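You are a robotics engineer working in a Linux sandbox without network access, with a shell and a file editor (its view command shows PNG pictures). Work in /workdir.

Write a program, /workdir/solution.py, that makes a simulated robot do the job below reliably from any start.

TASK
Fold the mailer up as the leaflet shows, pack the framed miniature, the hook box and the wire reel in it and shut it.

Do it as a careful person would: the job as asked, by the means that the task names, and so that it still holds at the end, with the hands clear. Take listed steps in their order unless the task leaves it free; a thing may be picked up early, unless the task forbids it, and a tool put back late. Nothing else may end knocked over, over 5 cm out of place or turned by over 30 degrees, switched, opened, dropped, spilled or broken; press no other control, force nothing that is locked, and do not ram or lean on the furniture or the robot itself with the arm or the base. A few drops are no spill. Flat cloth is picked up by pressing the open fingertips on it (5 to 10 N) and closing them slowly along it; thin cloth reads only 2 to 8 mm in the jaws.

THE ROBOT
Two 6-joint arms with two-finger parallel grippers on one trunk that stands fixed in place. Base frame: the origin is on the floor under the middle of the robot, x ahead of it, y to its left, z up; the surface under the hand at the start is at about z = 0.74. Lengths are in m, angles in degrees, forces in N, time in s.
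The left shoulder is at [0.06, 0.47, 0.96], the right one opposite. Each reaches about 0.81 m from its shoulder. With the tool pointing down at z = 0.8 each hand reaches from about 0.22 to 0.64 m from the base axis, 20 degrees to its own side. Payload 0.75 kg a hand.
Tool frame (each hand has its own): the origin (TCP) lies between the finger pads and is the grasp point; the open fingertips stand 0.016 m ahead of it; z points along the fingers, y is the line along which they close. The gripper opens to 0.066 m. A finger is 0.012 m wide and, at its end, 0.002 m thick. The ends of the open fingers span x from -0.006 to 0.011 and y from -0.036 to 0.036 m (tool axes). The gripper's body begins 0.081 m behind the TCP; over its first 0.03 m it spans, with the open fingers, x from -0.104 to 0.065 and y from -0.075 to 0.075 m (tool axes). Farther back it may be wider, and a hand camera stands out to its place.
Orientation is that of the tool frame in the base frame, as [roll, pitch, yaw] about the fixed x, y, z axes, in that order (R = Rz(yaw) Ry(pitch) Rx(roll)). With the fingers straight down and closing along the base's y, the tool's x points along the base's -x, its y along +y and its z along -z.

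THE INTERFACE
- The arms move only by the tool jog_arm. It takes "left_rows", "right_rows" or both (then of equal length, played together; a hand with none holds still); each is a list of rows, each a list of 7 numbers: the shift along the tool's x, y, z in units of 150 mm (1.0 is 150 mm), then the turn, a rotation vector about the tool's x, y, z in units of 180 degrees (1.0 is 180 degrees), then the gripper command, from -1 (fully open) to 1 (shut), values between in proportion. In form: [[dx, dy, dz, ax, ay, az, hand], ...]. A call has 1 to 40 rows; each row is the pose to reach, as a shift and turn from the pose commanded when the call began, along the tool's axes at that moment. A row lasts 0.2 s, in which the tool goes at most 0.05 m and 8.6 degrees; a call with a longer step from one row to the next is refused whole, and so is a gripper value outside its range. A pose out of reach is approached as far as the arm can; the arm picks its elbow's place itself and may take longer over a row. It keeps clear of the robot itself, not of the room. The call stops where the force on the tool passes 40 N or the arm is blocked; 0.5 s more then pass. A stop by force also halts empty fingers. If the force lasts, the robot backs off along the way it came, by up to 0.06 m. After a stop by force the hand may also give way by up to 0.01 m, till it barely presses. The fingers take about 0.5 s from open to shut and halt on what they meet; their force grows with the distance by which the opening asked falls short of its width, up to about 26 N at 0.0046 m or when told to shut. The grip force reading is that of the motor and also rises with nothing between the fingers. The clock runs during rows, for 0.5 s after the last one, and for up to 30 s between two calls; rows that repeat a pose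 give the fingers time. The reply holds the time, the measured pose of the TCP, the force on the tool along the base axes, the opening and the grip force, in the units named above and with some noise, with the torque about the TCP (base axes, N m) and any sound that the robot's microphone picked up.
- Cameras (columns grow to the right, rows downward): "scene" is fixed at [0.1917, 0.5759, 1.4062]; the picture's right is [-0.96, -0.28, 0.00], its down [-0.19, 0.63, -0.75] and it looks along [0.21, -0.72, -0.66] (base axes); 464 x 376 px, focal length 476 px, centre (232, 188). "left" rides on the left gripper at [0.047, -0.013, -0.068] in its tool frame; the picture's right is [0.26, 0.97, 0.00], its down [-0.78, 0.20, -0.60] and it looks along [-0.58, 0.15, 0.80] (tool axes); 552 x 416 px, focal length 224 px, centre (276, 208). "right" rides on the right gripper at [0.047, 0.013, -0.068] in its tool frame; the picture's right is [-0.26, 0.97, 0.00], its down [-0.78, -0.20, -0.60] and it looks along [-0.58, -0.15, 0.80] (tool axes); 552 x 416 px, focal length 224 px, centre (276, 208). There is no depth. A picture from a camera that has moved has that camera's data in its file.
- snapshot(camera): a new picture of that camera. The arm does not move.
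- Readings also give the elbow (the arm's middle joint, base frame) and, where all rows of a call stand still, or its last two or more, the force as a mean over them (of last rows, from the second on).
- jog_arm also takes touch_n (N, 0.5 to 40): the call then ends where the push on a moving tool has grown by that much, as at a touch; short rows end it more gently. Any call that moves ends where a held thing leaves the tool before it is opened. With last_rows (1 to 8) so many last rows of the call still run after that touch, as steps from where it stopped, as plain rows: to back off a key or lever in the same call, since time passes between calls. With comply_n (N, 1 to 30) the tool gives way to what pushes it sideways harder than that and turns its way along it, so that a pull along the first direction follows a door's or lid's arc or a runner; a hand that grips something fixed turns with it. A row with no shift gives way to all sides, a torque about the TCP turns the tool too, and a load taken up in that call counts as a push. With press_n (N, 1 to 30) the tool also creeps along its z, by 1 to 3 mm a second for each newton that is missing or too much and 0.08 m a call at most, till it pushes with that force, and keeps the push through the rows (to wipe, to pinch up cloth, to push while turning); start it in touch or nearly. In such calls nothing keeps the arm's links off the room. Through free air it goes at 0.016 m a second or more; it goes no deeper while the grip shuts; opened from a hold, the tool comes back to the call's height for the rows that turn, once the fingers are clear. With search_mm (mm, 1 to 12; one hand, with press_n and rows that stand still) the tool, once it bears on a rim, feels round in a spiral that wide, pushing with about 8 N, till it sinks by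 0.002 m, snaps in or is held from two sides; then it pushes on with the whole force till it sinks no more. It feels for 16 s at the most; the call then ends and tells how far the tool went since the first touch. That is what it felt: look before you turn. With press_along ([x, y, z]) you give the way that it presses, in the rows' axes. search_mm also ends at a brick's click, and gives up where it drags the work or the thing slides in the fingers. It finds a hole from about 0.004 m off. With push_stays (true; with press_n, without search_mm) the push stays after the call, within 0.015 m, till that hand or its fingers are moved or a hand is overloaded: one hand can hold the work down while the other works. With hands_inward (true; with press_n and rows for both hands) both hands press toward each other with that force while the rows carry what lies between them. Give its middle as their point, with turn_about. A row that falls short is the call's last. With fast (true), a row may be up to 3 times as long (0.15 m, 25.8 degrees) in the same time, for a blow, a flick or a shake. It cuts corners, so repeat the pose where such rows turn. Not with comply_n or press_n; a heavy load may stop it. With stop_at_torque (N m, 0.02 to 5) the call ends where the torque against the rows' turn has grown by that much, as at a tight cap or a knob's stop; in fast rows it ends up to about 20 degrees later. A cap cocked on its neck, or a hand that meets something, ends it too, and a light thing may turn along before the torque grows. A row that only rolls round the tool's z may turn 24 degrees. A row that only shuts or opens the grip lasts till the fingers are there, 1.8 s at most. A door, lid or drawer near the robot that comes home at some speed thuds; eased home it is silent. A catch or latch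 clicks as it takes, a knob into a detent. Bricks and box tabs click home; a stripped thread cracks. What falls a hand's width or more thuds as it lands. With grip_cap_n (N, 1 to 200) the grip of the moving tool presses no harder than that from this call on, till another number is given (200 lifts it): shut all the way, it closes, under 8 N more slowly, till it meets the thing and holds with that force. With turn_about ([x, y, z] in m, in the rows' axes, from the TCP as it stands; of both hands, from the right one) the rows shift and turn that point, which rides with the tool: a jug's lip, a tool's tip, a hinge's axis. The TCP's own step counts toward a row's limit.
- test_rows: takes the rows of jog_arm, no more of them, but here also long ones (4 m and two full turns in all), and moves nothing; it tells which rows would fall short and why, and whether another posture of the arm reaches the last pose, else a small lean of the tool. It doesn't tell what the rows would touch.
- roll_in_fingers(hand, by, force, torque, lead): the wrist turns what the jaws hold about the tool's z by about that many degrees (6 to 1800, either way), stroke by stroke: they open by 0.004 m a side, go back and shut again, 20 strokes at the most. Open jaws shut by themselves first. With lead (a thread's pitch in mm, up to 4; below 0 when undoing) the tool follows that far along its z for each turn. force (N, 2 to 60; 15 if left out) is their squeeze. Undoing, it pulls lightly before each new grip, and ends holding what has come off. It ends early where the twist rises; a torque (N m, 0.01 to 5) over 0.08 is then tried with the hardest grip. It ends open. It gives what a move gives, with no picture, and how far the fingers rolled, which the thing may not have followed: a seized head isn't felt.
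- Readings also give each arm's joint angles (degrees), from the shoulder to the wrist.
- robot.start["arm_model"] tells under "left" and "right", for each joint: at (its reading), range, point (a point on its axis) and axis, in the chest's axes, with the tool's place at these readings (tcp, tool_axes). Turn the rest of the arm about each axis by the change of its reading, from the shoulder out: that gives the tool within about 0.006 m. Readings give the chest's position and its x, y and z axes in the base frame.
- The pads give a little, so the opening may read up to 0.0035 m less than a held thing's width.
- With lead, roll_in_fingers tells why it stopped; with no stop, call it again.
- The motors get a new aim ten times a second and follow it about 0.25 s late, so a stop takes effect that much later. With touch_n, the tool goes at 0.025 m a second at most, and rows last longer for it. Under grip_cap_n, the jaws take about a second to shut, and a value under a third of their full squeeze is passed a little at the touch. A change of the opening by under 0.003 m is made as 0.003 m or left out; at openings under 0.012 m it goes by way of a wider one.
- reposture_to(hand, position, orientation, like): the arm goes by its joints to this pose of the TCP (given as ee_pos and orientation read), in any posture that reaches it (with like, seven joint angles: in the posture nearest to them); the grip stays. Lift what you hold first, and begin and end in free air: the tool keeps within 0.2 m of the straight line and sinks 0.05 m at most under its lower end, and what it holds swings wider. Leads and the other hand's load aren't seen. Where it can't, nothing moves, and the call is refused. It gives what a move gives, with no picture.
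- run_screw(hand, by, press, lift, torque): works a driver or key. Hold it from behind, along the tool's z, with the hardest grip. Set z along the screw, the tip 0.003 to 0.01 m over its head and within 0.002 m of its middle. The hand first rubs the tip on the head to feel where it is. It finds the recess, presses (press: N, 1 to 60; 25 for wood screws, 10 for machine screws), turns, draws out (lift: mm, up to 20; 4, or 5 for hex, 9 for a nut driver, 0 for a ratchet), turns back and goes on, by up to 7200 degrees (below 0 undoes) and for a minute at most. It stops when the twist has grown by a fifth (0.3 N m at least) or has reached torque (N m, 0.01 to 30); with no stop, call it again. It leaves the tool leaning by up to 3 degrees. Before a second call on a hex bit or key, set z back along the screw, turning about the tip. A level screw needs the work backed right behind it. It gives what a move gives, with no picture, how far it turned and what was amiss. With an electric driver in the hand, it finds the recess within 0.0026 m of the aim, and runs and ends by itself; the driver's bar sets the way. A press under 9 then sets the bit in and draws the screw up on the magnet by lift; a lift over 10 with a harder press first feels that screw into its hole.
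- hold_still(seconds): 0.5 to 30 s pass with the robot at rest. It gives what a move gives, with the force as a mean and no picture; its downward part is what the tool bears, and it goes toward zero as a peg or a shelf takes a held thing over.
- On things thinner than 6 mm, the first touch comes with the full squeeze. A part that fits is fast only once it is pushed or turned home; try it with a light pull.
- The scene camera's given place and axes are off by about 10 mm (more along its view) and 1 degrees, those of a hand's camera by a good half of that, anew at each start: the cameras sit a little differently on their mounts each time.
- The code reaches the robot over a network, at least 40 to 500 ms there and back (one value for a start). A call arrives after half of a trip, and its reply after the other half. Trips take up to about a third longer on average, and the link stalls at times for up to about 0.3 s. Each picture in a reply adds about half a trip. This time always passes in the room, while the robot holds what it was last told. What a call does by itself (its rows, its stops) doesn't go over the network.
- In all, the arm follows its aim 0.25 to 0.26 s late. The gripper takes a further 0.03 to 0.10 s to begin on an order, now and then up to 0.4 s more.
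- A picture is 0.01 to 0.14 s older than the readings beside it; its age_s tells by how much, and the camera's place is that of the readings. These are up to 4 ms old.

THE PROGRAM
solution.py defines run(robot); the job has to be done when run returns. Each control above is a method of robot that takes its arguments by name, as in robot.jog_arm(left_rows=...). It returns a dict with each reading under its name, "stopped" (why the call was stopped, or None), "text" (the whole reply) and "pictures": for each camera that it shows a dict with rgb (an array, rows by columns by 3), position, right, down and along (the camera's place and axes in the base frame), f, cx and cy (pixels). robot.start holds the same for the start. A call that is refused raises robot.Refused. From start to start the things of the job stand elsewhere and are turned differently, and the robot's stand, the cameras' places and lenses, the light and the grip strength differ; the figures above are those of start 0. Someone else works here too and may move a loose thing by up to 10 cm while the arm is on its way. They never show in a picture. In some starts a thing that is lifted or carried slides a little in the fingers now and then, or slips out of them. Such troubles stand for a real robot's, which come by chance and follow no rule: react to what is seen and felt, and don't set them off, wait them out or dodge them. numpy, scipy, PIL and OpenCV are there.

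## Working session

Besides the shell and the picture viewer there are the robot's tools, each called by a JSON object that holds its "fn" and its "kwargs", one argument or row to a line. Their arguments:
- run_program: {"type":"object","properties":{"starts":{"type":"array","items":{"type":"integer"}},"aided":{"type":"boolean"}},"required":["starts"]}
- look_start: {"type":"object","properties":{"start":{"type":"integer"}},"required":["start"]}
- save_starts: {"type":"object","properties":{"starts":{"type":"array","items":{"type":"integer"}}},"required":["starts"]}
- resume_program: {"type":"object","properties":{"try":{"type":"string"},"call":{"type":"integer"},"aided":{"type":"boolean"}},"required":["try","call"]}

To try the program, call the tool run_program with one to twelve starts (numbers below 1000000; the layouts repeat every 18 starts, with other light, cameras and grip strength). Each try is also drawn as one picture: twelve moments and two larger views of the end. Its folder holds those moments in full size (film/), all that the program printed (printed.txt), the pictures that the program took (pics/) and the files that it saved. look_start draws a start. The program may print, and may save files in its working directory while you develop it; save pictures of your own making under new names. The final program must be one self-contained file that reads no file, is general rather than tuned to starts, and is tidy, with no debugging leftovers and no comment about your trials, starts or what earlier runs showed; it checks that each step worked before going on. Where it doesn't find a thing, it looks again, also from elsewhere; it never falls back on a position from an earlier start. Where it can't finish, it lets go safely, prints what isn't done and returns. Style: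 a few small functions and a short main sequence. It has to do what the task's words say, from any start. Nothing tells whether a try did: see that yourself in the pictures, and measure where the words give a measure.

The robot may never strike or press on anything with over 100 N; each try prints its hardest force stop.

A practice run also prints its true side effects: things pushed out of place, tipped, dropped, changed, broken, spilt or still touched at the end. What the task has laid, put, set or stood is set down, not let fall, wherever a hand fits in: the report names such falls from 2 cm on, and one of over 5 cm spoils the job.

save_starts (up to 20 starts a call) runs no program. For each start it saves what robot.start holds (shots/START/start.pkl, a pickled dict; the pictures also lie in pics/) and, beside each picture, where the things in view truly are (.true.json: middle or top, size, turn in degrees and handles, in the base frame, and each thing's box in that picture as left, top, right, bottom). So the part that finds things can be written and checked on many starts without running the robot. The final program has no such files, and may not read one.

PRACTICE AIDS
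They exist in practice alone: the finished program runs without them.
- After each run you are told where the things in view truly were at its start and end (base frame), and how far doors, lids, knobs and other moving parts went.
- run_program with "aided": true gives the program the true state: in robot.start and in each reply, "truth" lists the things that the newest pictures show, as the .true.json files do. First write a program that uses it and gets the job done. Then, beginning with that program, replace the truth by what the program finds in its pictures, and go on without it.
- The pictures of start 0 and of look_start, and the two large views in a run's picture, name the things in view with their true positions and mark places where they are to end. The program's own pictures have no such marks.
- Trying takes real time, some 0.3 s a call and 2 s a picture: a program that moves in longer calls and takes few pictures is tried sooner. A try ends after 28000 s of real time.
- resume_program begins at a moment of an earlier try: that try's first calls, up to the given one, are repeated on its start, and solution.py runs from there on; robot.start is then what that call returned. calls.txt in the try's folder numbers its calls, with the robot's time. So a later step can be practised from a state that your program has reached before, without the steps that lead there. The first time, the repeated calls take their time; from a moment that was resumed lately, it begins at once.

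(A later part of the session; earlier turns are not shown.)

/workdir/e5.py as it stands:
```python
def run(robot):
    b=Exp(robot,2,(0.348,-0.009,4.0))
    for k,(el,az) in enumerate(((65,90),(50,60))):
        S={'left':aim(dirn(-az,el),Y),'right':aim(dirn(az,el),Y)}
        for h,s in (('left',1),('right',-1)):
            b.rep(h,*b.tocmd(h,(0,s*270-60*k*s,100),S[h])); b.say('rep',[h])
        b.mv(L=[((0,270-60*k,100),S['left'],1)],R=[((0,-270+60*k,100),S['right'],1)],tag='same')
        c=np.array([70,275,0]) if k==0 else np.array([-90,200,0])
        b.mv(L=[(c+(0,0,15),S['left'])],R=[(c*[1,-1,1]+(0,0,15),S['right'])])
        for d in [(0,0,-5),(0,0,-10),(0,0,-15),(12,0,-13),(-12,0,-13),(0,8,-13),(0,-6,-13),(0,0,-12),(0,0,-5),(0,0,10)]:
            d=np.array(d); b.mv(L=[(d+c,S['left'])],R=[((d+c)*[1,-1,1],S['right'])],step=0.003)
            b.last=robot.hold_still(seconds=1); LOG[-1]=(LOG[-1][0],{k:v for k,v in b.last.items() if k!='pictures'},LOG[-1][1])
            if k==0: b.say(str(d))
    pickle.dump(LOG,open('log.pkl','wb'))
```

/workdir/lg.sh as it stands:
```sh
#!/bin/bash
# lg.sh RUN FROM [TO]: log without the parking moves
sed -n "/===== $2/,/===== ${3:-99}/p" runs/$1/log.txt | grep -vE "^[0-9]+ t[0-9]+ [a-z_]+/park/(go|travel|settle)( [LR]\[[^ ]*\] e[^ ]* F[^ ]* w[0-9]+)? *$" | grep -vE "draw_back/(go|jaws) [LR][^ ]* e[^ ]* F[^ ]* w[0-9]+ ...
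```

```bash
cd /workdir && grep -h "left the tool" runs/07[4-9]_start*/log.txt | sed -E 's/^[0-9]+ t[0-9]+ //' | cut -c1-110 | awk '{print $1, $5}' | sort | uniq -c | sort -rn | head -30; echo; grep "left the tool" runs/07[4-9]_start*/log.txt | grep -v "roll_wall\|rock_wall" | cut -c1-220; cat src/dev.py | sed -n 1,128p
```

```text
     42 roll_wall/rock_wall/go w15
     16 bend/roll_wall/jaws w15
      7 roll_wall/rock_wall/go w16
      5 fold_front_wall/over_bend/go w14
      4 bend/roll_wall/jaws w14
      2 roll_wall/rock_wall/go w14
      2 jaws/recover/go w2
      2 fetch/carry/go w0
      2 bend/roll_wall/jaws w16
      1 start_front_wall/steer_back_wall/go w0
      1 fold_front_wall/over_bend/go w12
      1 bend/roll_wall/jaws w26
      1 bend/roll_wall/jaws w25
      1 bend/roll_wall/jaws w23

runs/074_start160/log.txt:472 t950 fetch/carry/go L[93,257,41] e[106,22,-3] F[0,0,0] w0 !stopped in row 8 (left hand): the held thing left the tool; the commanded pose is now the measured one F[132,273,0,8,0]
runs/075_start187/log.txt:270 t502 fold_front_wall/over_bend/go R[-27,-60,45] e[17,3,-9] F[0,0,1] w14 !stopped in row 4 (right hand): the held thing left the tool; the commanded pose is now the measured one Lfe=-1 Rfe=-1
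runs/075_start194/log.txt:544 t1233 fetch/carry/go L[-15,43,89] e[-2,9,-3] F[-1,1,-1] w0 !stopped in row 13 (left hand): the held thing left the tool; the commanded pose is now the measured one F[-11,66,5,11,0]
runs/076_start193/log.txt:277 t547 fold_front_wall/over_bend/go R[-25,-59,43] e[19,3,-10] F[-1,-2,1] w14 !stopped in row 4 (right hand): the held thing left the tool; the commanded pose is now the measured one Rfe=-1 fro
runs/076_start241/log.txt:260 t505 fold_front_wall/over_bend/go R[-22,-59,44] e[22,3,-10] F[0,0,2] w12 !stopped in row 4 (right hand): the held thing left the tool; the commanded pose is now the measured one Lfe=-5 front
runs/076_start245/log.txt:260 t477 fold_front_wall/over_bend/go R[-24,-58,44] e[20,4,-10] F[-1,-1,1] w14 !stopped in row 4 (right hand): the held thing left the tool; the commanded pose is now the measured one Lfe=-1 fro
runs/076_start245/log.txt:389 t749 jaws/recover/go R[33,-101,26] e[0,-3,-3] F[1,1,1] w2 !stopped in row 1 (left hand): the held thing left the tool; the commanded pose is now the measured one 
runs/079_start167/log.txt:387 t728 jaws/recover/go R[33,-101,28] e[1,-1,-1] F[0,1,1] w2 !stopped in row 1 (left hand): the held thing left the tool; the commanded pose is now the measured one 
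runs/079_start189/log.txt:211 t383 start_front_wall/steer_back_wall/go R[40,-101,84] e[56,-1,-41] F[-2,-2,0] w0 !stopped in row 11 (right hand): the held thing left the tool; the commanded pose is now the measured one ba
runs/079_start248/log.txt:292 t559 fold_front_wall/over_bend/go R[-23,-60,42] e[20,2,-12] F[-2,0,0] w14 !stopped in row 4 (right hand): the held thing left the tool; the commanded pose is now the measured one front=123 L
runs/079_start255/log.txt:267 t576 fold_front_wall/over_bend/go R[-24,-59,44] e[19,3,-10] F[-1,0,1] w14 !stopped in row 4 (right hand): the held thing left the tool; the commanded pose is now the measured one Lfe=-1 fron


# ================================================================ development harness
import pickle, sys, time, traceback, base64
np.set_printoptions(precision=1, suppress=True, linewidth=200)
def short(n):
    if not n.startswith('mailer '): return None
    n = n[7:].replace('lid wing', 'wing')
    return {'front wall': 'front', 'back wall': 'back', 'tuck flap': 'tuck'}.get(n, n)
def tiny(n): return n if ' ' not in n else n[0].upper() + {'outer wall': 'o', 'wall top': 't', 'inner wall': 'i', 'front ear': 'fe', 'back ear': 'be', 'wing': 'w'}[n.split(' ', 1)[1]]
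def ints(v): return ','.join(str(int(round(x))) for x in v)
class Spy:
    def __init__(s, robot):
        s.r, s.start, s.Refused = robot, robot.start, robot.Refused
        s.n, s.job, s.angles, s.told, s.spots, s.toldspots, s.shots, s.clock = 0, None, {}, {}, {}, {}, [], robot.start['clock']
        open('log.txt', 'w'); s.log = open('log.txt', 'a', buffering=1); s.note(robot.start)
    def note(s, r):
        s.clock = r.get('clock', s.clock)
        for t in r.get('truth', []):
            if 'now' in t: s.angles[short(t['name'])] = t['now']
            elif not short(t['name']): s.spots[t['name']] = vec(t['centre'][0] * 1000, t['centre'][1] * 1000, t['yaw'] + 90 * (t['name'] == 'mailer'), t['centre'][2] * 1000 - TABLE, t.get('tilt', 0))
    def changes(s):
        o = []
        for n, a in s.angles.items():
            if abs(a - s.told.get(n, 0)) > 1.5: o.append(f'{tiny(n)}={a:.0f}'); s.told[n] = a
        for n, p in s.spots.items():
            if abs(p - s.toldspots.get(n, 0 * p)).max() > 1.5:
                s.toldspots[n] = p
                if s.job: axes, origin = placed(s.job.spot); p = np.r_[(axes.T @ (vec(p[0], p[1], 0) - origin))[:2], p[2] - s.job.spot[2], p[3:]]
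                o.append(f'{n[0].upper()}[{ints(p)}]')
        return ' '.join(o)
    def __getattr__(s, name):
        def call(**kw):
            f, who = sys._getframe(1), []
            while f:
                if f.f_code.co_name not in ('call', 'play', 'run', '<genexpr>', '<listcomp>', '<lambda>', 'stage') and f.f_globals is globals(): who.append(f.f_code.co_name)
                f = f.f_back
            who = '/'.join(who[:3][::-1])
            try: r = getattr(s.r, name)(**kw)
            except s.Refused as e:
                s.n += 1; s.log.write(f'{s.n} {who} REFUSED {e}\n'); raise
            s.n += 1; s.note(r); o = ''
            if name == 'snapshot':
                c = kw['camera']
                s.shots.append(dict(n=s.n, cam=c, who=who, pic={k: v for k, v in r['pictures'][c].items() if k != 'rgb'}, angles=dict(s.angles), spots=dict(s.spots), seen=[t['name'] for t in r.get('truth', [])],
                                    belief=(s.job.spot.copy(), dict(s.job.angles), dict(s.job.things)), expected=dict(s.job.expected)))
                pickle.dump(s.shots, open('shots.pkl', 'wb'))
            elif s.job:
                for a in s.job.arms:
                    if a.name + '_rows' in kw or (name == 'hold_still' and kw['seconds'] > 0.6 and a.gap < 60):
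                        a.read(r); o += f' {a.name[0].upper()}[{ints(a.pose()[0])}] e[{ints(a.lag())}] F[{ints(placed(s.job.spot)[0].T @ a.force)}] w{a.width:.0f}'
                        if joint_room(a.q) < 2: o += f' Q[{ints(np.degrees(a.q))}]'
                o += ''.join(' !' + l[:150] for l in r['text'].split('\n') if l.strip() and not l.startswith(('stops so far', 'clock', 'left_', 'right_', 'chest', 'left joints', 'right joints')))
            c = s.changes()
            if not (name == 'hold_still' and not o and not c): s.log.write(f'{s.n} t{s.clock:.0f} {who}{o} {c}\n')
            return r
        return call
def say(job, *a):
    t = ' '.join(map(str, a)); job.robot.log.write('# ' + t + '\n')


# ---- truth-checked looks, stage saves
USE_TRUTH, RESUME, LAST = False, None, 99
def believed(job, spot):
    """a true spot in the frame that the calibration settled on"""
    (A, a), (B, b) = placed(job.frames[0]), placed(job.frames[1])
    return vec(*(B @ A.T @ (placed(spot)[1] - a) + b)[:2], spot[2] + job.frames[1][2] - job.frames[0][2])
real_look = look
def look(arm):
    job, spy = arm.job, arm.job.robot
    expected, before = dict(job.expected), dict(job.angles)
    spy.context = dict(expected=expected)
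    if type(spy.r).__name__ == 'Fake':
        job.angles |= job.expected; job.expected = {}; return
    try: real_look(arm)
    except Trouble:
        if not USE_TRUTH: raise
        say(job, 'LOOK FAILED'); job.expected = {}
    if 'mailer' not in spy.spots: return
    true, seen = believed(job, spy.spots['mailer']), [short(n) for n in spy.shots[-1]['seen']]
    e = job.spot - true; bad = {n: (job.angles[n], spy.angles[n]) for n in seen if n in spy.angles and abs(job.angles[n] - spy.angles[n]) > 5}
    wrong = np.linalg.norm(e[:2]) > 3 or abs(e[2]) > 1.5
    say(job, 'look err', e, *[f'{tiny(n)} {a:.0f}/{b:.0f}' for n, (a, b) in bad.items()], 'WRONG' * int(wrong))
    if USE_TRUTH:
        if wrong: job.spot = true
        for n in seen:
            if n in spy.angles and (n in expected or job.angles[n] or abs(spy.angles[n]) > 3): job.angles[n] = spy.angles[n]
        for n in expected:
            if n not in seen: job.angles[n] = expected[n]
real_in_box = things_in_box
def things_in_box(arm):
    found = real_in_box(arm); say(arm.job, 'in box', sorted(found)); return found
real_tipped = lies_on_lid
def lies_on_lid(view):
    r = real_tipped(view)
    if r: print('TIPPED')
    return r
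def save(job, k):
    spy = job.robot; job.robot = None
    pickle.dump((spy.n, k, pickle.dumps(job.__dict__ | dict(arms=None, left=job.left.__dict__ | dict(job=None), right=job.right.__dict__ | dict(job=None))), spy.angles, spy.spots), open(f'stage{k}.pkl', 'wb')); job.robot = spy
def run(robot):
    spy = Spy(robot); first = 0
    pickle.dump(robot.start, open('start.pkl', 'wb'))
    if RESUME:
        n, first, state, spy.angles, spy.spots = pickle.loads(RESUME); state = pickle.loads(state); spy.n = n; spy.note(robot.start)
        job = Job.__new__(Job); job.__dict__.update(state); job.robot = spy
        for h in 'left', 'right':
            arm = Arm.__new__(Arm); arm.__dict__.update(state[h]); arm.job = job; arm.__dict__.setdefault('sure', True); setattr(job, h, arm)
        job.arms = job.left, job.right
        if not hasattr(job, 'creased'): job.creased = set()
        if not hasattr(job, 'room'): job.room = room_map(without_things(job.table))
    else: job = Job(spy)
    spy.job = job
    for k, (name, step) in list(enumerate(STEPS.items()))[first:LAST + 1]:
        if k: save(job, k)
        say(job, '=====', k, name); t = time.process_time()
        for i in range(TRIES):
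            try: step(job); break
            except Trouble as e:
                print(k, 'TROUBLE', e); hands_off(job)
        else: break
        if k == 0 and 'mailer' in spy.spots: job.frames = spy.spots['mailer'].copy(), job.spot.copy()
        say(job, 'state', *[f'{tiny(n)}={a:.0f}' for n, a in spy.angles.items() if abs(a) > 1], 'spot', job.spot, f'cpu {time.process_time() - t:.0f}')
    save(job, 99)
TRIES = 3
_print = print
def print(*a):
    _print(*a); open('log.txt', 'a').write('# PRINT ' + ' '.join(map(str, a)) + '\n')
```

```bash
cd /workdir && for n in 162 178 255; do echo "=== $n"; W=200 ./lg.sh 079_start$n 10 | grep -v "snap"; done
```

```text
=== 162
# ===== 10 shut the lid
# look err [ 0.8 -0.8 -0.1] 
720 hold_wall_top/go L[-1,98,81] e[-1,0,-2] F[-3,3,2] w0 
721 hold_wall_top/go L[-2,95,71] e[-2,-2,0] F[3,-4,15] w0 Lt=82 Li=97
# look err [0.2 0.5 0.3] tuck 69/56 
724 tip_lid/travel R[80,15,251] e[-2,0,-4] F[-7,-7,-2] w0 Lt=88 Li=91
725 tip_lid/go R[79,15,141] e[-3,0,-4] F[1,0,3] w0 
726 tip_lid/go R[-19,13,101] e[4,-2,0] F[1,-1,5] w0 Lt=90 Li=89 lid=64 back=91 Lw=100 F[6,36,-179,11,0] H[33,-34,-92,11,0] W[-16,-39,94,11,0]
727 tip_lid/wait L[-2,95,70] e[-3,-2,-1] F[3,-4,15] w0 R[-20,13,100] e[3,-2,-1] F[1,-1,3] w0 M[2,0,-1,1,0]
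728 tip_lid/go R[27,14,213] e[0,-1,-1] F[1,1,-3] w0 Lt=92 lid=38 Lw=97
730 park/travel R[-55,-200,173] e[0,0,-2] F[3,2,-1] w66 Li=87
733 more_views/travel R[-1,-230,174] e[-1,0,-1] F[-2,-1,0] w66 Lt=95
742 park/travel R[-54,-199,174] e[1,1,-1] F[4,3,0] w66 Li=85
# look err [ 0.2 -0.4  0.6] Lt 80/95 Li 99/85 tuck 68/56 
# look err [-0.2 -0.5  0.7] Lt 80/95 Li 99/85 tuck 68/56 
745 shut_lid/travel R[-29,16,194] e[-1,1,-4] F[-7,-8,-2] w55 
746 shut_lid/go R[-30,16,136] e[-2,1,-1] F[1,1,3] w55 lid=43
747 shut_lid/go R[-26,18,120] e[-8,3,1] F[-1,4,2] w39 lid=48 back=90 tuck=94 H[35,-33,-90,11,0]
748 shut_lid/go R[-22,18,117] e[-8,3,0] F[-3,0,4] w35 tuck=108
749 shut_lid/go R[-38,18,83] e[-5,3,1] F[-3,2,4] w39 lid=69 tuck=104 Lw=102
750 shut_lid/go R[-57,17,89] e[5,2,18] F[1,2,10] w65 lid=80 tuck=97 Lw=135
751 shut_lid/wait L[-1,95,70] e[-3,0,-1] F[1,-2,16] w0 lid=92 tuck=88 Lw=130
752 shut_lid/go R[-59,14,103] e[-2,-1,-1] F[0,0,-3] w66 
757 more_views/travel R[-1,-230,173] e[-1,0,-2] F[-4,-3,-1] w66 M[4,0,1,1,0]
# look err [ 0.4 -0.4  0.2] Lt 80/95 Lw 100/129 Li 99/85 
768 press/go R[-32,16,74] e[-2,1,-3] F[1,1,2] w0 
769 press/go R[-33,15,62] e[-3,0,-3] F[3,4,10] w0 
# state Rt=82 Ro=90 Ri=97 Rfe=90 Lfe=90 Rbe=90 Lo=90 Lt=95 Li=85 front=89 Lbe=90 Rw=96 lid=92 back=91 tuck=88 Lw=130 spot [369.6 -13.4   0.8] cpu 2
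=== 178
# ===== 10 shut the lid
# look err [-0.3  0.4  0.4] 
773 pinch/go R[-19,-99,40] e[0,1,-1] F[-3,-4,4] w44 lid=-1 tuck=73 M[-6,8,2,2,0] F[0,43,1,11,0] H[25,-27,-88,12,0] W[-18,-33,-148,12,0]
774 pinch/jaws R[-18,-98,40] e[0,1,-1] F[-3,-4,3] w17 
775 pinch/jaws R[-18,-98,40] e[1,2,-1] F[-3,-4,2] w9 Rt=82
776 pinch/go R[-18,-98,39] e[0,1,-2] F[1,4,6] w9 
777 slide_to/go R[-25,-94,39] e[3,-4,-2] F[3,3,-3] w9 M[-15,11,4,2,0] F[-11,49,3,11,0] H[17,-21,-86,12,0] W[-26,-29,-146,12,0]
778 draw_back/go R[-18,-102,39] e[1,-2,-1] F[0,-1,-3] w9 M[-2,3,0,2,0] F[5,40,-1,11,0] H[28,-32,-90,12,0] W[-15,-36,-150,12,0]
780 draw_back/go R[-48,-103,101] e[-1,-3,-3] F[2,2,-3] w34 lid=2 tuck=55
# look err [ 0.6  0.  -0.4] 
786 hold_wall_top/go L[-1,98,81] e[-1,0,-2] F[-2,2,4] w0 
787 hold_wall_top/go L[-1,97,72] e[-1,-1,1] F[2,-1,18] w0 Lt=85 Li=95
# look err [ 0.1  0.4 -0.1] Lt 80/86 Li 99/94 tuck 66/55 
791 tip_lid/go R[80,14,143] e[-2,-1,-2] F[1,0,2] w0 
792 tip_lid/go R[-16,11,102] e[7,-4,2] F[2,1,4] w0 Lt=86 lid=62 back=91
793 tip_lid/wait L[-1,97,71] e[-2,0,0] F[1,1,20] w0 R[-17,12,101] e[6,-3,0] F[2,0,3] w0 Li=93
794 tip_lid/go R[27,14,214] e[1,-1,-1] F[0,0,-3] w0 lid=36
# look err [-0.2  0.9 -0.3] Lt 80/86 Li 99/93 tuck 66/54 
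# look err [ 0.   0.4 -0.1] Lt 80/86 Li 99/93 tuck 66/54 
812 shut_lid/go R[-28,15,136] e[-1,0,-2] F[0,0,2] w56 lid=41
813 shut_lid/go R[-25,17,119] e[-7,2,0] F[-1,2,2] w39 lid=49 back=89 tuck=98
814 shut_lid/go R[-22,17,118] e[-7,2,0] F[-3,1,3] w35 lid=47 tuck=111
815 shut_lid/go R[-38,17,82] e[-5,2,0] F[-1,2,4] w36 lid=68 tuck=109
816 shut_lid/go R[-61,14,70] e[1,-1,-1] F[1,2,5] w66 lid=91 back=91 tuck=88
817 shut_lid/wait L[-1,97,71] e[-2,0,0] F[0,0,18] w0 
818 shut_lid/go R[-59,15,102] e[-2,0,-2] F[0,0,-3] w66 
# look err [ 0.2  0.3 -0.1] Lt 80/87 Li 99/92 lid 84/91 
835 press/go R[-31,15,76] e[0,0,-1] F[1,0,2] w0 
836 press/go R[-31,13,61] e[-1,-2,-4] F[1,0,9] w0 
841 park/travel R[-54,-199,174] e[1,1,-1] F[4,3,0] w66 Ri=97
# state Rt=82 Ro=90 Rfe=90 Ri=97 Lo=90 Lfe=90 Lt=87 Li=92 Rbe=90 Lbe=90 front=89 Rw=98 lid=92 back=91 tuck=88 Lw=98 spot [369.8 -18.1  -1. ] cpu 2
=== 255
# ===== 10 shut the lid
# look err [-0.  -0.1  0.7] 
742 pinch/go R[-20,-98,40] e[-1,2,0] F[-3,-4,4] w43 lid=-1 tuck=78 M[-4,2,0,4,2] F[-2,37,181,13,2] H[28,-33,90,12,2] W[-24,-34,-113,15,2]
743 pinch/jaws R[-19,-98,40] e[-1,2,-1] F[-2,-3,2] w16 tuck=76 M[-1,4,0,1,0] F[0,38,-179,11,0] H[30,-31,91,11,0] W[-23,-33,-113,11,0]
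744 pinch/jaws R[-19,-98,40] e[0,2,-1] F[-3,-4,3] w8 M[0,6,0,2,0] F[2,41,-179,11,0] H[31,-28,91,12,0] W[-22,-31,-113,12,0]
745 pinch/go R[-18,-98,40] e[0,2,-1] F[2,4,8] w8 tuck=74
746 slide_to/go R[-36,-109,40] e[2,-1,0] F[4,3,-2] w8 M[-17,-5,0,2,0] F[-15,30,-179,11,0] H[14,-40,91,12,0] W[-39,-42,-113,12,0]
747 draw_back/go R[-18,-100,41] e[0,0,0] F[1,1,-3] w8 M[2,4,-1,2,0] F[4,39,-180,11,0] H[32,-32,90,12,0]
748 draw_back/jaws R[-18,-98,42] e[1,1,2] F[1,1,-2] w34 Ri=96 lid=1 tuck=71
749 draw_back/go R[-48,-103,102] e[-1,-3,-3] F[2,1,-4] w34 tuck=56
# look err [-0.3 -0.5  0.6] 
755 hold_wall_top/go L[0,99,81] e[0,2,-2] F[-5,2,3] w0 
756 hold_wall_top/go L[2,100,73] e[2,2,2] F[1,1,19] w0 
# look err [ 0.4 -0.4  1. ] tuck 69/56 
759 tip_lid/travel R[81,14,251] e[0,-1,-4] F[-6,-6,-1] w0 
760 tip_lid/go R[79,15,141] e[-2,0,-4] F[0,0,2] w0 
761 tip_lid/go R[-16,12,103] e[7,-3,2] F[3,-1,4] w0 back=91 lid=64
762 tip_lid/wait L[0,99,71] e[0,2,0] F[0,1,19] w0 R[-18,12,101] e[5,-3,0] F[1,1,2] w0 lid=66 M[-4,0,0,1,0] W[-27,-36,-113,11,0]
763 tip_lid/go R[28,15,214] e[1,0,-1] F[0,0,-2] w0 lid=38 H[26,-36,91,11,0]
# look err [-0.2  0.5  0.8] tuck 69/56 
# look err [-0.2  0.   0.7] tuck 69/56 
781 shut_lid/go R[-32,15,132] e[-2,0,-3] F[0,-1,2] w55 lid=47
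782 shut_lid/go R[-29,17,115] e[-8,2,-2] F[-2,0,3] w39 back=89 lid=53 tuck=93
783 shut_lid/go R[-24,19,114] e[-7,4,-1] F[-3,0,3] w35 tuck=108
784 shut_lid/go R[-38,18,82] e[-4,3,0] F[-2,0,4] w35 lid=71 tuck=105
785 shut_lid/go R[-61,15,72] e[2,0,1] F[0,0,10] w66 back=91 lid=91 tuck=88
786 shut_lid/wait L[-1,101,71] e[-1,1,0] F[0,2,20] w0 
787 shut_lid/go R[-58,15,102] e[-1,0,-2] F[1,0,-2] w66 
789 park/travel R[-55,-199,174] e[0,1,-1] F[4,3,0] w66 F[-2,37,-179,11,0]
# look err [ 0.1 -0.3  0.8] 
803 press/go R[-33,14,73] e[-2,-1,-4] F[1,1,2] w0 
804 press/go R[-32,13,64] e[-1,-2,-1] F[2,0,12] w0 
# state Lfe=90 Lo=90 Lt=78 Li=101 front=89 Lbe=90 back=91 Ri=96 Lw=97 Rt=84 Rfe=90 Rbe=90 lid=92 Ro=90 Rw=94 tuck=88 spot [370.8 -15.1  -0.8] cpu 2
```

```bash
cd /workdir && for d in runs/079_start*; do echo "== $d"; grep -E "hold_wall_top/go|shut_lid/wait|shut_lid/go" $d/log.txt | sed -E 's/^[0-9]+ t[0-9]+ ([a-z_<>]+\/)?//' | awk 'NR==1||NR==2||NR==5||NR==6||NR==7||NR==8' | cut -c1-130; grep "# state" $d/log.txt | tail -1 | grep -oE "(Lt|Li|Lw|Rw|Rt|Ri)=[0-9]+" | tr '\n' ' '; echo; done; ls runs | tail -30
```

```text
== runs/079_start162
hold_wall_top/go L[-1,98,81] e[-1,0,-2] F[-3,3,2] w0 
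hold_wall_top/go L[-2,95,71] e[-2,-2,0] F[3,-4,15] w0 Lt=82 Li=97
shut_lid/go R[-22,18,117] e[-8,3,0] F[-3,0,4] w35 tuck=108
shut_lid/go R[-38,18,83] e[-5,3,1] F[-3,2,4] w39 lid=69 tuck=104 Lw=102
shut_lid/go R[-57,17,89] e[5,2,18] F[1,2,10] w65 lid=80 tuck=97 Lw=135
shut_lid/wait L[-1,95,70] e[-3,0,-1] F[1,-2,16] w0 lid=92 tuck=88 Lw=130
Rt=82 Ri=97 Lt=95 Li=85 Rw=96 Lw=130 
== runs/079_start167
hold_wall_top/go L[-3,99,81] e[-3,1,-2] F[-2,2,3] w0 
hold_wall_top/go L[0,99,72] e[0,1,1] F[2,3,19] w0 
shut_lid/go R[-22,17,117] e[-8,2,-1] F[-3,1,3] w35 tuck=110
shut_lid/go R[-39,17,82] e[-6,2,0] F[-2,1,4] w38 lid=68 tuck=105
shut_lid/go R[-61,14,71] e[1,-1,0] F[0,2,9] w65 back=91 lid=91 tuck=88
shut_lid/wait L[2,99,72] e[0,2,1] F[1,1,21] w0 
Lt=80 Li=100 Lw=95 Ri=101 Rt=78 Rw=95 
== runs/079_start178
hold_wall_top/go L[-1,98,81] e[-1,0,-2] F[-2,2,4] w0 
hold_wall_top/go L[-1,97,72] e[-1,-1,1] F[2,-1,18] w0 Lt=85 Li=95
shut_lid/go R[-22,17,118] e[-7,2,0] F[-3,1,3] w35 lid=47 tuck=111
shut_lid/go R[-38,17,82] e[-5,2,0] F[-1,2,4] w36 lid=68 tuck=109
shut_lid/go R[-61,14,70] e[1,-1,-1] F[1,2,5] w66 lid=91 back=91 tuck=88
shut_lid/wait L[-1,97,71] e[-2,0,0] F[0,0,18] w0 
Rt=82 Ri=97 Lt=87 Li=92 Rw=98 Lw=98 
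== runs/079_start189

== runs/079_start193
hold_wall_top/go L[-2,100,80] e[-2,2,-3] F[-2,2,4] w0 
hold_wall_top/go L[0,100,71] e[0,3,0] F[2,3,19] w0 
shut_lid/go R[-22,19,119] e[-7,4,1] F[-3,0,5] w35 tuck=108
shut_lid/go R[-38,19,84] e[-5,4,2] F[-1,2,4] w39 lid=67 tuck=107
shut_lid/go R[-60,14,71] e[2,-1,-1] F[0,2,3] w66 back=91 lid=91 tuck=88
shut_lid/wait L[-4,101,69] e[-4,2,-2] F[1,1,18] w0 F[-2,35,-178,11,0] H[27,-35,90,11,0]
Rt=81 Ri=98 Rw=96 Lt=78 Li=101 Lw=95 
== runs/079_start242
hold_wall_top/go L[-1,99,82] e[-1,1,-1] F[-3,3,2] w0 
hold_wall_top/go L[-2,99,72] e[-2,1,1] F[3,2,18] w0 
shut_lid/go R[-22,17,116] e[-7,2,-2] F[-3,2,4] w35 tuck=112
shut_lid/go R[-39,16,81] e[-6,1,-1] F[-1,1,4] w39 lid=68 tuck=108
shut_lid/go R[-62,14,70] e[0,-1,-2] F[1,1,10] w66 back=91 lid=91 tuck=88
shut_lid/wait L[-1,99,71] e[-1,2,0] F[0,0,18] w0 
Lt=81 Li=99 Ri=97 Rt=82 Lw=99 Rw=95 
== runs/079_start244
hold_wall_top/go L[0,98,83] e[0,0,0] F[-3,2,3] w0 
hold_wall_top/go L[-3,98,70] e[-3,0,-1] F[1,2,16] w0 
shut_lid/go R[-22,19,117] e[-7,4,0] F[-3,1,4] w35 tuck=113
shut_lid/go R[-38,19,84] e[-5,4,2] F[-2,2,4] w39 tuck=110 lid=67
shut_lid/go R[-61,15,72] e[1,0,0] F[3,3,10] w66 tuck=88 lid=91 back=91
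shut_lid/wait L[-2,100,70] e[-2,1,-1] F[0,1,18] w0 
Rw=98 Ri=94 Rt=85 Lt=82 Li=98 Lw=99 
== runs/079_start245
hold_wall_top/go L[-1,99,83] e[-1,1,0] F[-3,2,2] w0 
hold_wall_top/go L[-1,99,72] e[-1,2,1] F[-1,1,16] w0 
shut_lid/go R[-21,19,119] e[-6,4,2] F[-3,-1,5] w35 tuck=109
shut_lid/go R[-38,19,84] e[-4,4,2] F[-1,2,4] w39 lid=67 tuck=107
shut_lid/go R[-61,15,71] e[2,0,-1] F[1,2,6] w66 back=91 lid=91 tuck=88
shut_lid/wait L[-1,102,70] e[-3,2,-1] F[1,2,16] w0 M[0,-3,0,1,0] H[30,-40,90,11,0]
Lt=79 Li=100 Ri=95 Rt=84 Rw=96 Lw=96 
== runs/079_start246
hold_wall_top/go L[-1,99,81] e[-1,1,-2] F[-3,2,4] w0 
hold_wall_top/go L[2,101,71] e[2,3,0] F[0,3,19] w0 
shut_lid/go R[-21,18,117] e[-7,3,-1] F[-2,1,3] w35 back=88 tuck=110 M[4,-3,0,1,0] F[7,31,179,11,0]
shut_lid/go R[-38,19,83] e[-5,4,1] F[-1,2,4] w39 lid=67 tuck=108
shut_lid/go R[-61,14,71] e[2,-1,-1] F[-1,0,8] w66 back=91 lid=91 tuck=88
shut_lid/wait L[0,101,69] e[-1,3,-2] F[0,1,17] w0 
Ri=101 Rt=79 Rw=99 Lt=79 Li=100 Lw=98 
== runs/079_start248
hold_wall_top/go L[-1,99,81] e[-1,1,-2] F[-3,1,2] w0 
hold_wall_top/go L[-2,99,68] e[-2,2,-3] F[2,0,17] w0 F[-3,38,2,11,0] H[32,-33,-89,11,0] W[-16,-36,92,11,0]
shut_lid/go R[-21,18,119] e[-6,3,1] F[-1,1,4] w35 tuck=111
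shut_lid/go R[-38,19,84] e[-5,4,2] F[-2,1,4] w39 lid=67 tuck=108
shut_lid/go R[-61,15,71] e[2,0,-1] F[2,3,6] w66 lid=91 tuck=88 back=91
shut_lid/wait L[-2,101,68] e[-3,1,-3] F[0,0,16] w0 
Rw=96 Ri=98 Rt=81 Lw=98 Lt=80 Li=99 
== runs/079_start254
hold_wall_top/go L[-1,98,83] e[-1,1,0] F[-2,1,3] w0 
hold_wall_top/go L[-3,99,70] e[-3,1,-1] F[0,1,15] w0 
shut_lid/go R[-20,18,118] e[-5,3,0] F[-2,0,5] w35 tuck=114
shut_lid/go R[-38,18,83] e[-5,3,1] F[-2,0,3] w39 lid=67 tuck=109
shut_lid/go R[-61,16,72] e[1,1,0] F[0,2,5] w66 back=91 lid=91 tuck=88
shut_lid/wait L[-1,100,69] e[-3,2,-2] F[-1,1,16] w0 
Lt=81 Ri=98 Li=98 Rt=82 Rw=96 Lw=97 
== runs/079_start255
hold_wall_top/go L[0,99,81] e[0,2,-2] F[-5,2,3] w0 
hold_wall_top/go L[2,100,73] e[2,2,2] F[1,1,19] w0 
shut_lid/go R[-24,19,114] e[-7,4,-1] F[-3,0,3] w35 tuck=108
shut_lid/go R[-38,18,82] e[-4,3,0] F[-2,0,4] w35 lid=71 tuck=105
shut_lid/go R[-61,15,72] e[2,0,1] F[0,0,10] w66 back=91 lid=91 tuck=88
shut_lid/wait L[-1,101,71] e[-1,1,0] F[0,2,20] w0 
Lt=78 Li=101 Ri=96 Lw=97 Rt=84 Rw=94 
075_start189
075_start191
075_start193
075_start194
076_start162
076_start167
076_start178
076_start179
076_start189
076_start193
076_start241
076_start245
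076_start248
076_start253
076_start255
076_start256
077_start162
078_start162
079_start162
079_start167
079_start178
079_start189
079_start193
079_start242
079_start244
079_start245
079_start246
079_start248
079_start254
079_start255
```

```bash
cd /workdir && for n in 178 255; do echo "=== $n"; W=200 ./lg.sh 079_start$n 5 6 | grep -v "snap"; done
```

```text
=== 178
# ===== 5 fold the front ears
# look err [-0.5 -0.5 -0.5] Li 18/-0 Ri 20/11 Lt 4/20 Rt 2/10 
323 pinch/go L[-61,52,41] e[0,-1,0] F[-2,4,2] w38 
324 pinch/jaws L[-62,51,41] e[-1,-2,0] F[-2,4,2] w10 
325 pinch/jaws L[-61,51,42] e[0,-2,0] F[-2,3,1] w2 front=81
326 steer_front_wall/go L[-61,53,42] e[-2,1,0] F[0,-2,14] w2 front=83 back=41 M[-7,9,0,1,0]
# look err [-0.3  0.1  0. ] Lt 3/20 Li 18/-0 Ri 21/11 Rt 2/10 
330 fold_front_ear/go R[-80,-129,36] e[0,-1,0] F[2,0,2] w0 
331 over_bend/go R[-32,-77,35] e[3,-4,-1] F[-2,-6,1] w0 Rfe=150
332 over_bend/wait L[-60,51,41] e[-2,1,0] F[0,-1,13] w2 R[-31,-76,36] e[3,-3,0] F[-1,-3,2] w0 
333 over_bend/go R[-30,-120,35] e[-2,0,-1] F[3,4,-2] w0 Rfe=89
# look err [ 0.6  0.5 -0.1] Lt 3/20 Rfe -0/89 Li 18/-0 Ri 21/11 Rt 2/10 
339 fold_front_ear/go R[-81,-129,36] e[0,-1,0] F[1,1,2] w0 
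340 over_bend/go R[-32,-76,36] e[3,-3,0] F[-1,-4,1] w0 Rfe=146
341 over_bend/wait L[-62,51,41] e[-2,2,0] F[-1,0,14] w2 R[-31,-75,36] e[3,-2,0] F[-1,-4,1] w0 
342 over_bend/go R[-29,-120,36] e[-1,1,0] F[3,4,-3] w0 Rfe=89
# look err [ 0.5  0.5 -0.2] Lt 3/20 Rfe -0/89 Li 18/-0 Ri 21/11 Rt 2/10 
348 fold_front_ear/go R[-83,-129,36] e[-2,-1,0] F[2,0,2] w0 
349 over_bend/go R[-32,-76,34] e[2,-3,-2] F[-2,-5,1] w0 Rfe=148
350 over_bend/wait L[-62,51,41] e[-2,2,-1] F[0,0,13] w2 R[-32,-75,35] e[2,-2,-1] F[-2,-4,0] w0 
351 over_bend/go R[-28,-120,35] e[0,0,-1] F[3,4,-2] w0 Rfe=89
# look err [ 0.5  0.7 -0.2] Lt 3/20 Rfe -0/89 Li 18/-0 Ri 21/11 Rt 2/10 
# PRINT 5 TROUBLE the right front ear panel is not bent far enough
356 draw_back/go L[-59,47,44] e[0,-2,2] F[-1,0,-3] w2 M[-5,2,1,3,1]
# look err [-0.4  0.6 -0.4] Li 19/-0 Ri 20/11 Rfe 1/89 Lt 4/20 Rt 2/10 
369 pinch/go L[-61,52,42] e[0,0,1] F[-2,4,3] w37 
370 pinch/jaws L[-61,52,42] e[0,-1,1] F[-2,4,1] w10 
371 pinch/jaws L[-61,51,43] e[0,-2,2] F[-1,3,0] w2 front=80 M[-4,6,1,2,0]
372 steer_front_wall/go L[-62,53,42] e[-3,0,1] F[-2,1,14] w2 front=82 M[-6,7,1,2,0]
# look err [ 0.   1.1 -0.4] Lt 4/20 Rfe 0/89 Li 18/-0 Ri 20/11 Rt 2/10 
376 fold_front_ear/go R[-81,-128,34] e[0,0,-2] F[1,0,2] w0 
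377 over_bend/go R[-32,-76,35] e[2,-3,-1] F[-2,-4,2] w0 Rfe=148
378 over_bend/wait L[-62,52,42] e[-3,1,1] F[-2,2,17] w2 R[-32,-75,35] e[2,-2,-1] F[-2,-5,1] w0 
379 over_bend/go R[-29,-121,36] e[-1,-1,0] F[2,4,-2] w0 Rfe=89
# look err [-0.1  0.9 -0.4] Lt 4/20 Li 18/-0 Ri 20/11 Rt 2/10 
384 draw_back/go L[-59,50,44] e[1,-2,3] F[0,1,-1] w2 M[-4,3,1,3,1]
385 draw_back/jaws L[-57,48,45] e[2,-3,4] F[0,-1,-1] w34 M[-4,3,1,1,0]
# look err [-0.1  0.5  0.3] Li 18/-0 Ri 20/11 Lt 4/20 Rt 2/10 
392 pinch/go R[-58,-54,41] e[2,-1,0] F[-2,-3,1] w37 
393 pinch/jaws R[-58,-53,41] e[2,0,0] F[-2,-3,2] w10 
394 pinch/jaws R[-58,-52,42] e[2,1,1] F[-1,-2,2] w2 M[-4,7,2,2,1]
395 steer_front_wall/go R[-60,-53,41] e[-1,0,-1] F[-2,-1,13] w2 M[-7,7,2,1,0]
# look err [-0.4 -0.3 -0.4] Rt 1/10 Ri 20/11 Li 18/-0 Lt 4/20 
399 fold_front_ear/go L[-84,128,35] e[-3,0,-1] F[0,1,2] w0 
400 over_bend/go L[-30,76,36] e[4,3,0] F[-2,6,2] w0 Lfe=155 M[-2,4,-2,1,0]
401 over_bend/wait L[-31,74,36] e[4,1,0] F[-1,3,1] w0 R[-58,-53,41] e[0,-1,-1] F[-1,0,14] w2 
402 over_bend/go L[-30,121,36] e[-2,0,0] F[2,-5,-2] w0 Lfe=92
# look err [-0.2  0.  -0.6] Rt 1/10 Ri 20/11 Li 18/-0 Lt 4/20 
407 steer_front_wall/go R[-53,-53,41] e[-2,0,-1] F[-2,-2,10] w2 front=92
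408 draw_back/go R[-51,-52,43] e[0,1,1] F[-1,0,-1] w2 M[-5,6,1,3,1]
409 draw_back/jaws R[-51,-51,43] e[0,1,2] F[-1,-1,-2] w34 front=84 M[-5,6,1,1,0]
# state Rt=10 Rfe=89 Ri=11 Lfe=92 Lt=20 Rbe=89 Lbe=93 front=84 back=40 spot [373.2 -24.5  -2.5] cpu 2
# ===== 6 roll the side walls over
=== 255
# ===== 5 fold the front ears
# look err [-0.3  0.1  0.5] 
317 pinch/go L[-61,53,38] e[0,1,-3] F[-3,4,2] w37 
318 pinch/jaws L[-61,53,38] e[0,0,-3] F[-3,3,2] w10 
319 pinch/jaws L[-62,52,39] e[-1,0,-3] F[-1,3,2] w2 back=44
320 steer_front_wall/go L[-60,54,39] e[-1,2,-3] F[1,-3,13] w2 
# look err [-0.   0.1  0.2] 
324 fold_front_ear/go R[-81,-128,35] e[0,0,-1] F[1,1,2] w0 
325 over_bend/go R[-31,-77,37] e[3,-4,1] F[-2,-4,2] w0 Rfe=157 M[-2,5,1,2,0]
326 over_bend/wait L[-59,53,39] e[0,2,-3] F[0,-1,12] w2 R[-31,-75,37] e[3,-2,1] F[-1,-4,0] w0 
327 over_bend/go R[-29,-120,36] e[-1,0,0] F[4,4,-2] w0 Rfe=93
# look err [ 0.1 -0.9  0.5] Rfe -0/93 
333 fold_front_ear/go R[-83,-127,35] e[-2,1,-1] F[1,1,2] w0 
334 over_bend/go R[-33,-76,35] e[1,-3,-1] F[-3,-4,1] w0 Rfe=155
335 over_bend/wait L[-60,53,39] e[0,2,-3] F[0,-1,14] w2 R[-33,-75,35] e[1,-2,-1] F[-2,-4,1] w0 
336 over_bend/go R[-29,-121,36] e[0,0,0] F[4,4,-2] w0 Rfe=93
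# look err [-0.2 -1.   0.3] Rfe -0/93 
342 fold_front_ear/go R[-83,-128,35] e[-2,0,-1] F[1,1,2] w0 
343 over_bend/go R[-32,-75,35] e[2,-2,-1] F[-2,-6,1] w0 Rfe=154
344 over_bend/wait L[-60,53,39] e[0,3,-3] F[0,0,14] w2 R[-32,-74,35] e[2,-1,-1] F[-1,-4,1] w0 
345 over_bend/go R[-29,-120,36] e[-1,0,0] F[4,4,-2] w0 Rfe=93
# look err [-0.2 -0.7  0.2] Rfe -0/93 
# PRINT 5 TROUBLE the right front ear panel is not bent far enough
350 draw_back/go L[-58,51,40] e[1,1,-2] F[0,0,-2] w2 M[-3,1,-1,2,1]
# look err [-0.6  0.4  0.8] Rfe -0/93 
363 pinch/go L[-60,53,40] e[-1,0,-2] F[-3,4,1] w37 
364 pinch/jaws L[-60,52,40] e[0,0,-2] F[-3,5,1] w10 
365 pinch/jaws L[-60,52,40] e[0,-1,-2] F[-1,3,1] w2 
366 steer_front_wall/go L[-60,52,40] e[-1,0,-2] F[1,-1,15] w2 
# look err [-0.1 -0.9  0.5] Rfe -0/93 
370 fold_front_ear/go R[-83,-127,35] e[-2,1,-1] F[0,1,2] w0 
371 over_bend/go R[-32,-75,35] e[2,-2,-1] F[-1,-5,1] w0 Rfe=154
372 over_bend/wait L[-60,52,40] e[-1,0,-2] F[0,-2,14] w2 R[-32,-74,35] e[2,-1,-1] F[-1,-4,2] w0 
373 over_bend/go R[-29,-120,36] e[-1,1,0] F[3,5,-2] w0 Rfe=93
# look err [ 0.2 -0.7  0.5] 
# look err [-0.7 -0.7  0.8] 
386 pinch/go R[-59,-53,41] e[0,0,-1] F[-2,-4,0] w37 
387 pinch/jaws R[-60,-53,41] e[0,0,-1] F[-2,-4,1] w9 
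388 pinch/jaws R[-61,-51,41] e[-1,1,-1] F[-2,-2,2] w2 M[-6,4,1,2,0]
389 steer_front_wall/go R[-60,-52,40] e[-1,0,-1] F[1,4,13] w2 
# look err [-0.9 -0.4 -0.1] 
392 fold_front_ear/travel L[-82,129,120] e[-1,1,-1] F[-2,4,0] w0 M[-3,1,1,1,0]
393 fold_front_ear/go L[-82,128,35] e[-1,0,-1] F[1,0,2] w0 
394 over_bend/go L[-32,77,33] e[2,4,-3] F[-2,6,1] w0 Lfe=153
395 over_bend/wait L[-32,76,33] e[2,3,-3] F[-1,4,1] w0 R[-57,-54,41] e[-2,-1,-1] F[-1,3,14] w2 
396 over_bend/go L[-28,121,34] e[1,1,-2] F[3,-5,-1] w0 Lfe=90
# look err [-0.5  0.   0.6] 
401 steer_front_wall/go R[-52,-53,41] e[-1,0,-1] F[-3,-2,9] w2 front=92
402 draw_back/go R[-50,-52,42] e[1,1,1] F[-2,0,-2] w2 back=42 M[-2,3,0,3,1]
403 draw_back/jaws R[-49,-51,44] e[2,2,2] F[1,0,-3] w34 front=83 M[-2,3,0,1,0]
# state Lfe=90 Lt=1 Li=22 front=83 Lbe=93 back=42 Ri=16 Rt=7 Rfe=92 Rbe=90 spot [371.1 -13.7  -0. ] cpu 2
# ===== 6 roll the side walls over
```

```bash
cd /workdir && cat v/e5.py; cat off.py | head -70; grep -n "snap" runs/079_start178/log.txt | sed -n '/^[0-9]*:3[2-8]/p' | head -20
```

```text
exec(open('/workdir/off.py').read())
ims=[]
for a in sys.argv[1:]:
    r,n=a.split(':'); job,S=load(r if '_' in r else '059_start'+r); ns=list(map(int,n.split(','))); ss=[s for s in S if s['n'] in ns]; V=[getview(s) for s in ss]; s=ss[0]; job.spot=s['belief'][0]
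    spot,ang,sup=fit_mailer(V,s['belief'][0],s['belief'][1],s['expected']); sl=mailer_slabs(spot,ang)
    print(a,{tiny(k):(round(ang[k]),round(ss[-1]['angles'].get(k,0)),round(s['belief'][1][k])) for k in s['expected']},sup)
    for v in V: ims.append(label(overlay(v,sl,v.find_edges(sl,3),1),a))
sheet(ims,4,sc=.8)
"""offline helpers"""
import glob,json,pickle,sys,time
for f in ('p1','p2','p3','p4'): exec(compile(open(f'/workdir/src/{f}.py').read(),f,'exec'))
np.set_printoptions(precision=1,suppress=True,linewidth=170)
class Still:
    Refused=KeyError
    def __init__(s,start): s.start=start
    def reposture_to(s,**k): raise KeyError
def shot(n):
    st=pickle.load(open(f'/workdir/shots/{n}/start.pkl','rb')); T={}
    for f in glob.glob(f'/workdir/shots/{n}/pics/*.true.json'):
        for t in json.load(open(f))['things']: T[t['name']]=t
    return Job(Still(st)),T
def tspot(t,add=0): return vec(t['centre'][0]*1000,t['centre'][1]*1000,t['yaw']+add)
def overlay(view,slabs,pairs=None,sc=1):
    im=cv2.resize(view.rgb.clip(0,255).astype('u1')[...,::-1],None,fx=sc,fy=sc,interpolation=cv2.INTER_CUBIC)
    for p,_,h in slabs:
        for u in view.project(p[view.depth(p)>15]): cv2.circle(im,tuple(np.int32((u+.5)*sc).tolist()),0 if sc<2 else 1,(255,0,0),-1)
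    if pairs is not None:
        for u in pairs[2]: cv2.circle(im,tuple(np.int32((u+.5)*sc).tolist()),1,(0,0,255),-1)
    return im
def sheet(ims,cols,fn='v/a.png',sc=1):
    ims=[cv2.resize(i,None,fx=sc,fy=sc,interpolation=cv2.INTER_AREA) for i in ims]; ims+=[ims[0]*0]*(-len(ims)%cols)
    cv2.imwrite(fn,np.vstack([np.hstack(ims[i:i+cols]) for i in range(0,len(ims),cols)]))
def label(im,t): cv2.putText(im,str(t),(4,22),0,0.7,(255,0,255),2); return im
def loadrun(d):
    d=glob.glob(f'/workdir/runs/{d}')[0]; job=Job(Still(pickle.load(open(d+'/start.pkl','rb')))); S=pickle.load(open(d+'/shots.pkl','rb'))
    F=sorted((f for f in glob.glob(d+'/pics/*.png') if '/000_' not in f),key=lambda f:int(f.split('/')[-1].split('_')[0]))
    for s,f in zip(S,F):
        assert s['cam'] in f; s['file']=f; s['arm']=job.left if s['cam']=='left' else job.right
    return job,S
def getview(s): return View(s['arm'],dict(s['pic'],rgb=cv2.imread(s['file'])[...,::-1]))
def offcal(job,S):
    """the survey, again, from a run's pictures"""
    S=[s for s in S if 'survey' in s['who'] or 'overview' in s['who']]; C=[s for s in S if 'overview' not in s['who']]
    job.spot=search_mailer([View(arm, job.robot.start['pictures'][arm.name]) for arm in job.arms],vec(*WORK_SPOT),{})
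    O=[s for s in S if 'overview' in s['who']]
    views=[getview(s) for s in O if s['arm'] is job.right][:4]+[getview(s) for s in O if s['arm'] is job.left][:4]; tips={}; fits=[]
    for arm in job.arms:
        own=[getview(s) for s in C if s['arm'] is arm][:14]; tips[arm]=find_fingertips(own)
        x,sup=calibrate(own,{arm:tips[arm]},align(arm,own[::2],job.spot),(20,12,8,5,3)); job.spot=x[:3]; fits.append(x); views+=own
    x=calibrate(views,tips,np.r_[(fits[0][:3]+fits[1][:3])/2,fits[0][3:],fits[1][3:]],(8,5,3,3))[0]; job.spot=x[:3]
    job.table=map_table(views,job.spot); job.room=room_map(without_things(job.table)); job.frames=S[0]['spots']['mailer'].copy(),job.spot.copy()
    for name in THINGS:
        spots=[spot for spot in (spot_thing(view,name) for view in views) if spot is not None]
        if spots: job.things[name]=min(spots,key=lambda spot:np.linalg.norm((spots-spot)[:,:2],axis=1).sum())
    return x,views
def believed(job, spot):
    (A, a), (B, b) = placed(job.frames[0]), placed(job.frames[1])
    return vec(*(B @ A.T @ (placed(spot)[1] - a) + b)[:2], spot[2] + job.frames[1][2] - job.frames[0][2])
def tiny(n): return n if ' ' not in n else n[0].upper() + {'outer wall': 'o', 'wall top': 't', 'inner wall': 'i', 'front ear': 'fe', 'back ear': 'be', 'wing': 'w'}[n.split(' ', 1)[1]]
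def load(run,fresh=False):
    job,S=loadrun(run); f=f'/workdir/v/cal_{run}.pkl'
    import os
    if fresh or not os.path.exists(f):
        x,_=offcal(job,S); pickle.dump((x,job.table,job.things,job.frames),open(f,'wb'))
    x,job.table,job.things,job.frames=pickle.load(open(f,'rb')); job.spot=x[:3]; job.room=room_map(without_things(job.table))
    for arm,own in zip(job.arms,x[3:].reshape(2,-1)): arm.calibrate(own)
    return job,S
23:32 t56 survey/snap 
25:35 t61 survey/snap 
27:38 t65 survey/snap 
292:321 t706 look/more_views/snap 
299:328 t719 look/more_views/snap 
308:337 t745 look/more_views/snap 
317:346 t770 look/more_views/snap 
326:355 t796 look/more_views/snap 
339:367 t817 look/more_views/snap 
346:374 t831 look/more_views/snap 
355:383 t856 look/more_views/snap 
```

```bash
cd /workdir && export OMP_NUM_THREADS=1 && grep "snap" runs/079_start255/log.txt | awk '$1>320 && $1<385 {print $1}' | tr '\n' ' '; time python3 v/e5.py 079_start178:337 079_start178:346 079_start178:383 079_start178:374 079_start255:331 079_start255:340 079_start255:377 079_start255:368
```

```text
322 331 340 349 361 368 377 384 079_start178:337 {'Rfe': (0, 89, 0)} 192
079_start178:346 {'Rfe': (0, 89, 0)} 195
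079_start178:383 {'Rfe': (92, 89, 0)} 181
079_start178:374 {} 186
079_start255:331 {'Rfe': (0, 93, 0)} 219
079_start255:340 {'Rfe': (92, 93, 0)} 204
079_start255:377 {'Rfe': (92, 93, 0)} 212
079_start255:368 {} 216
real	0m31.759s
user	0m31.529s
sys	0m0.240s
```

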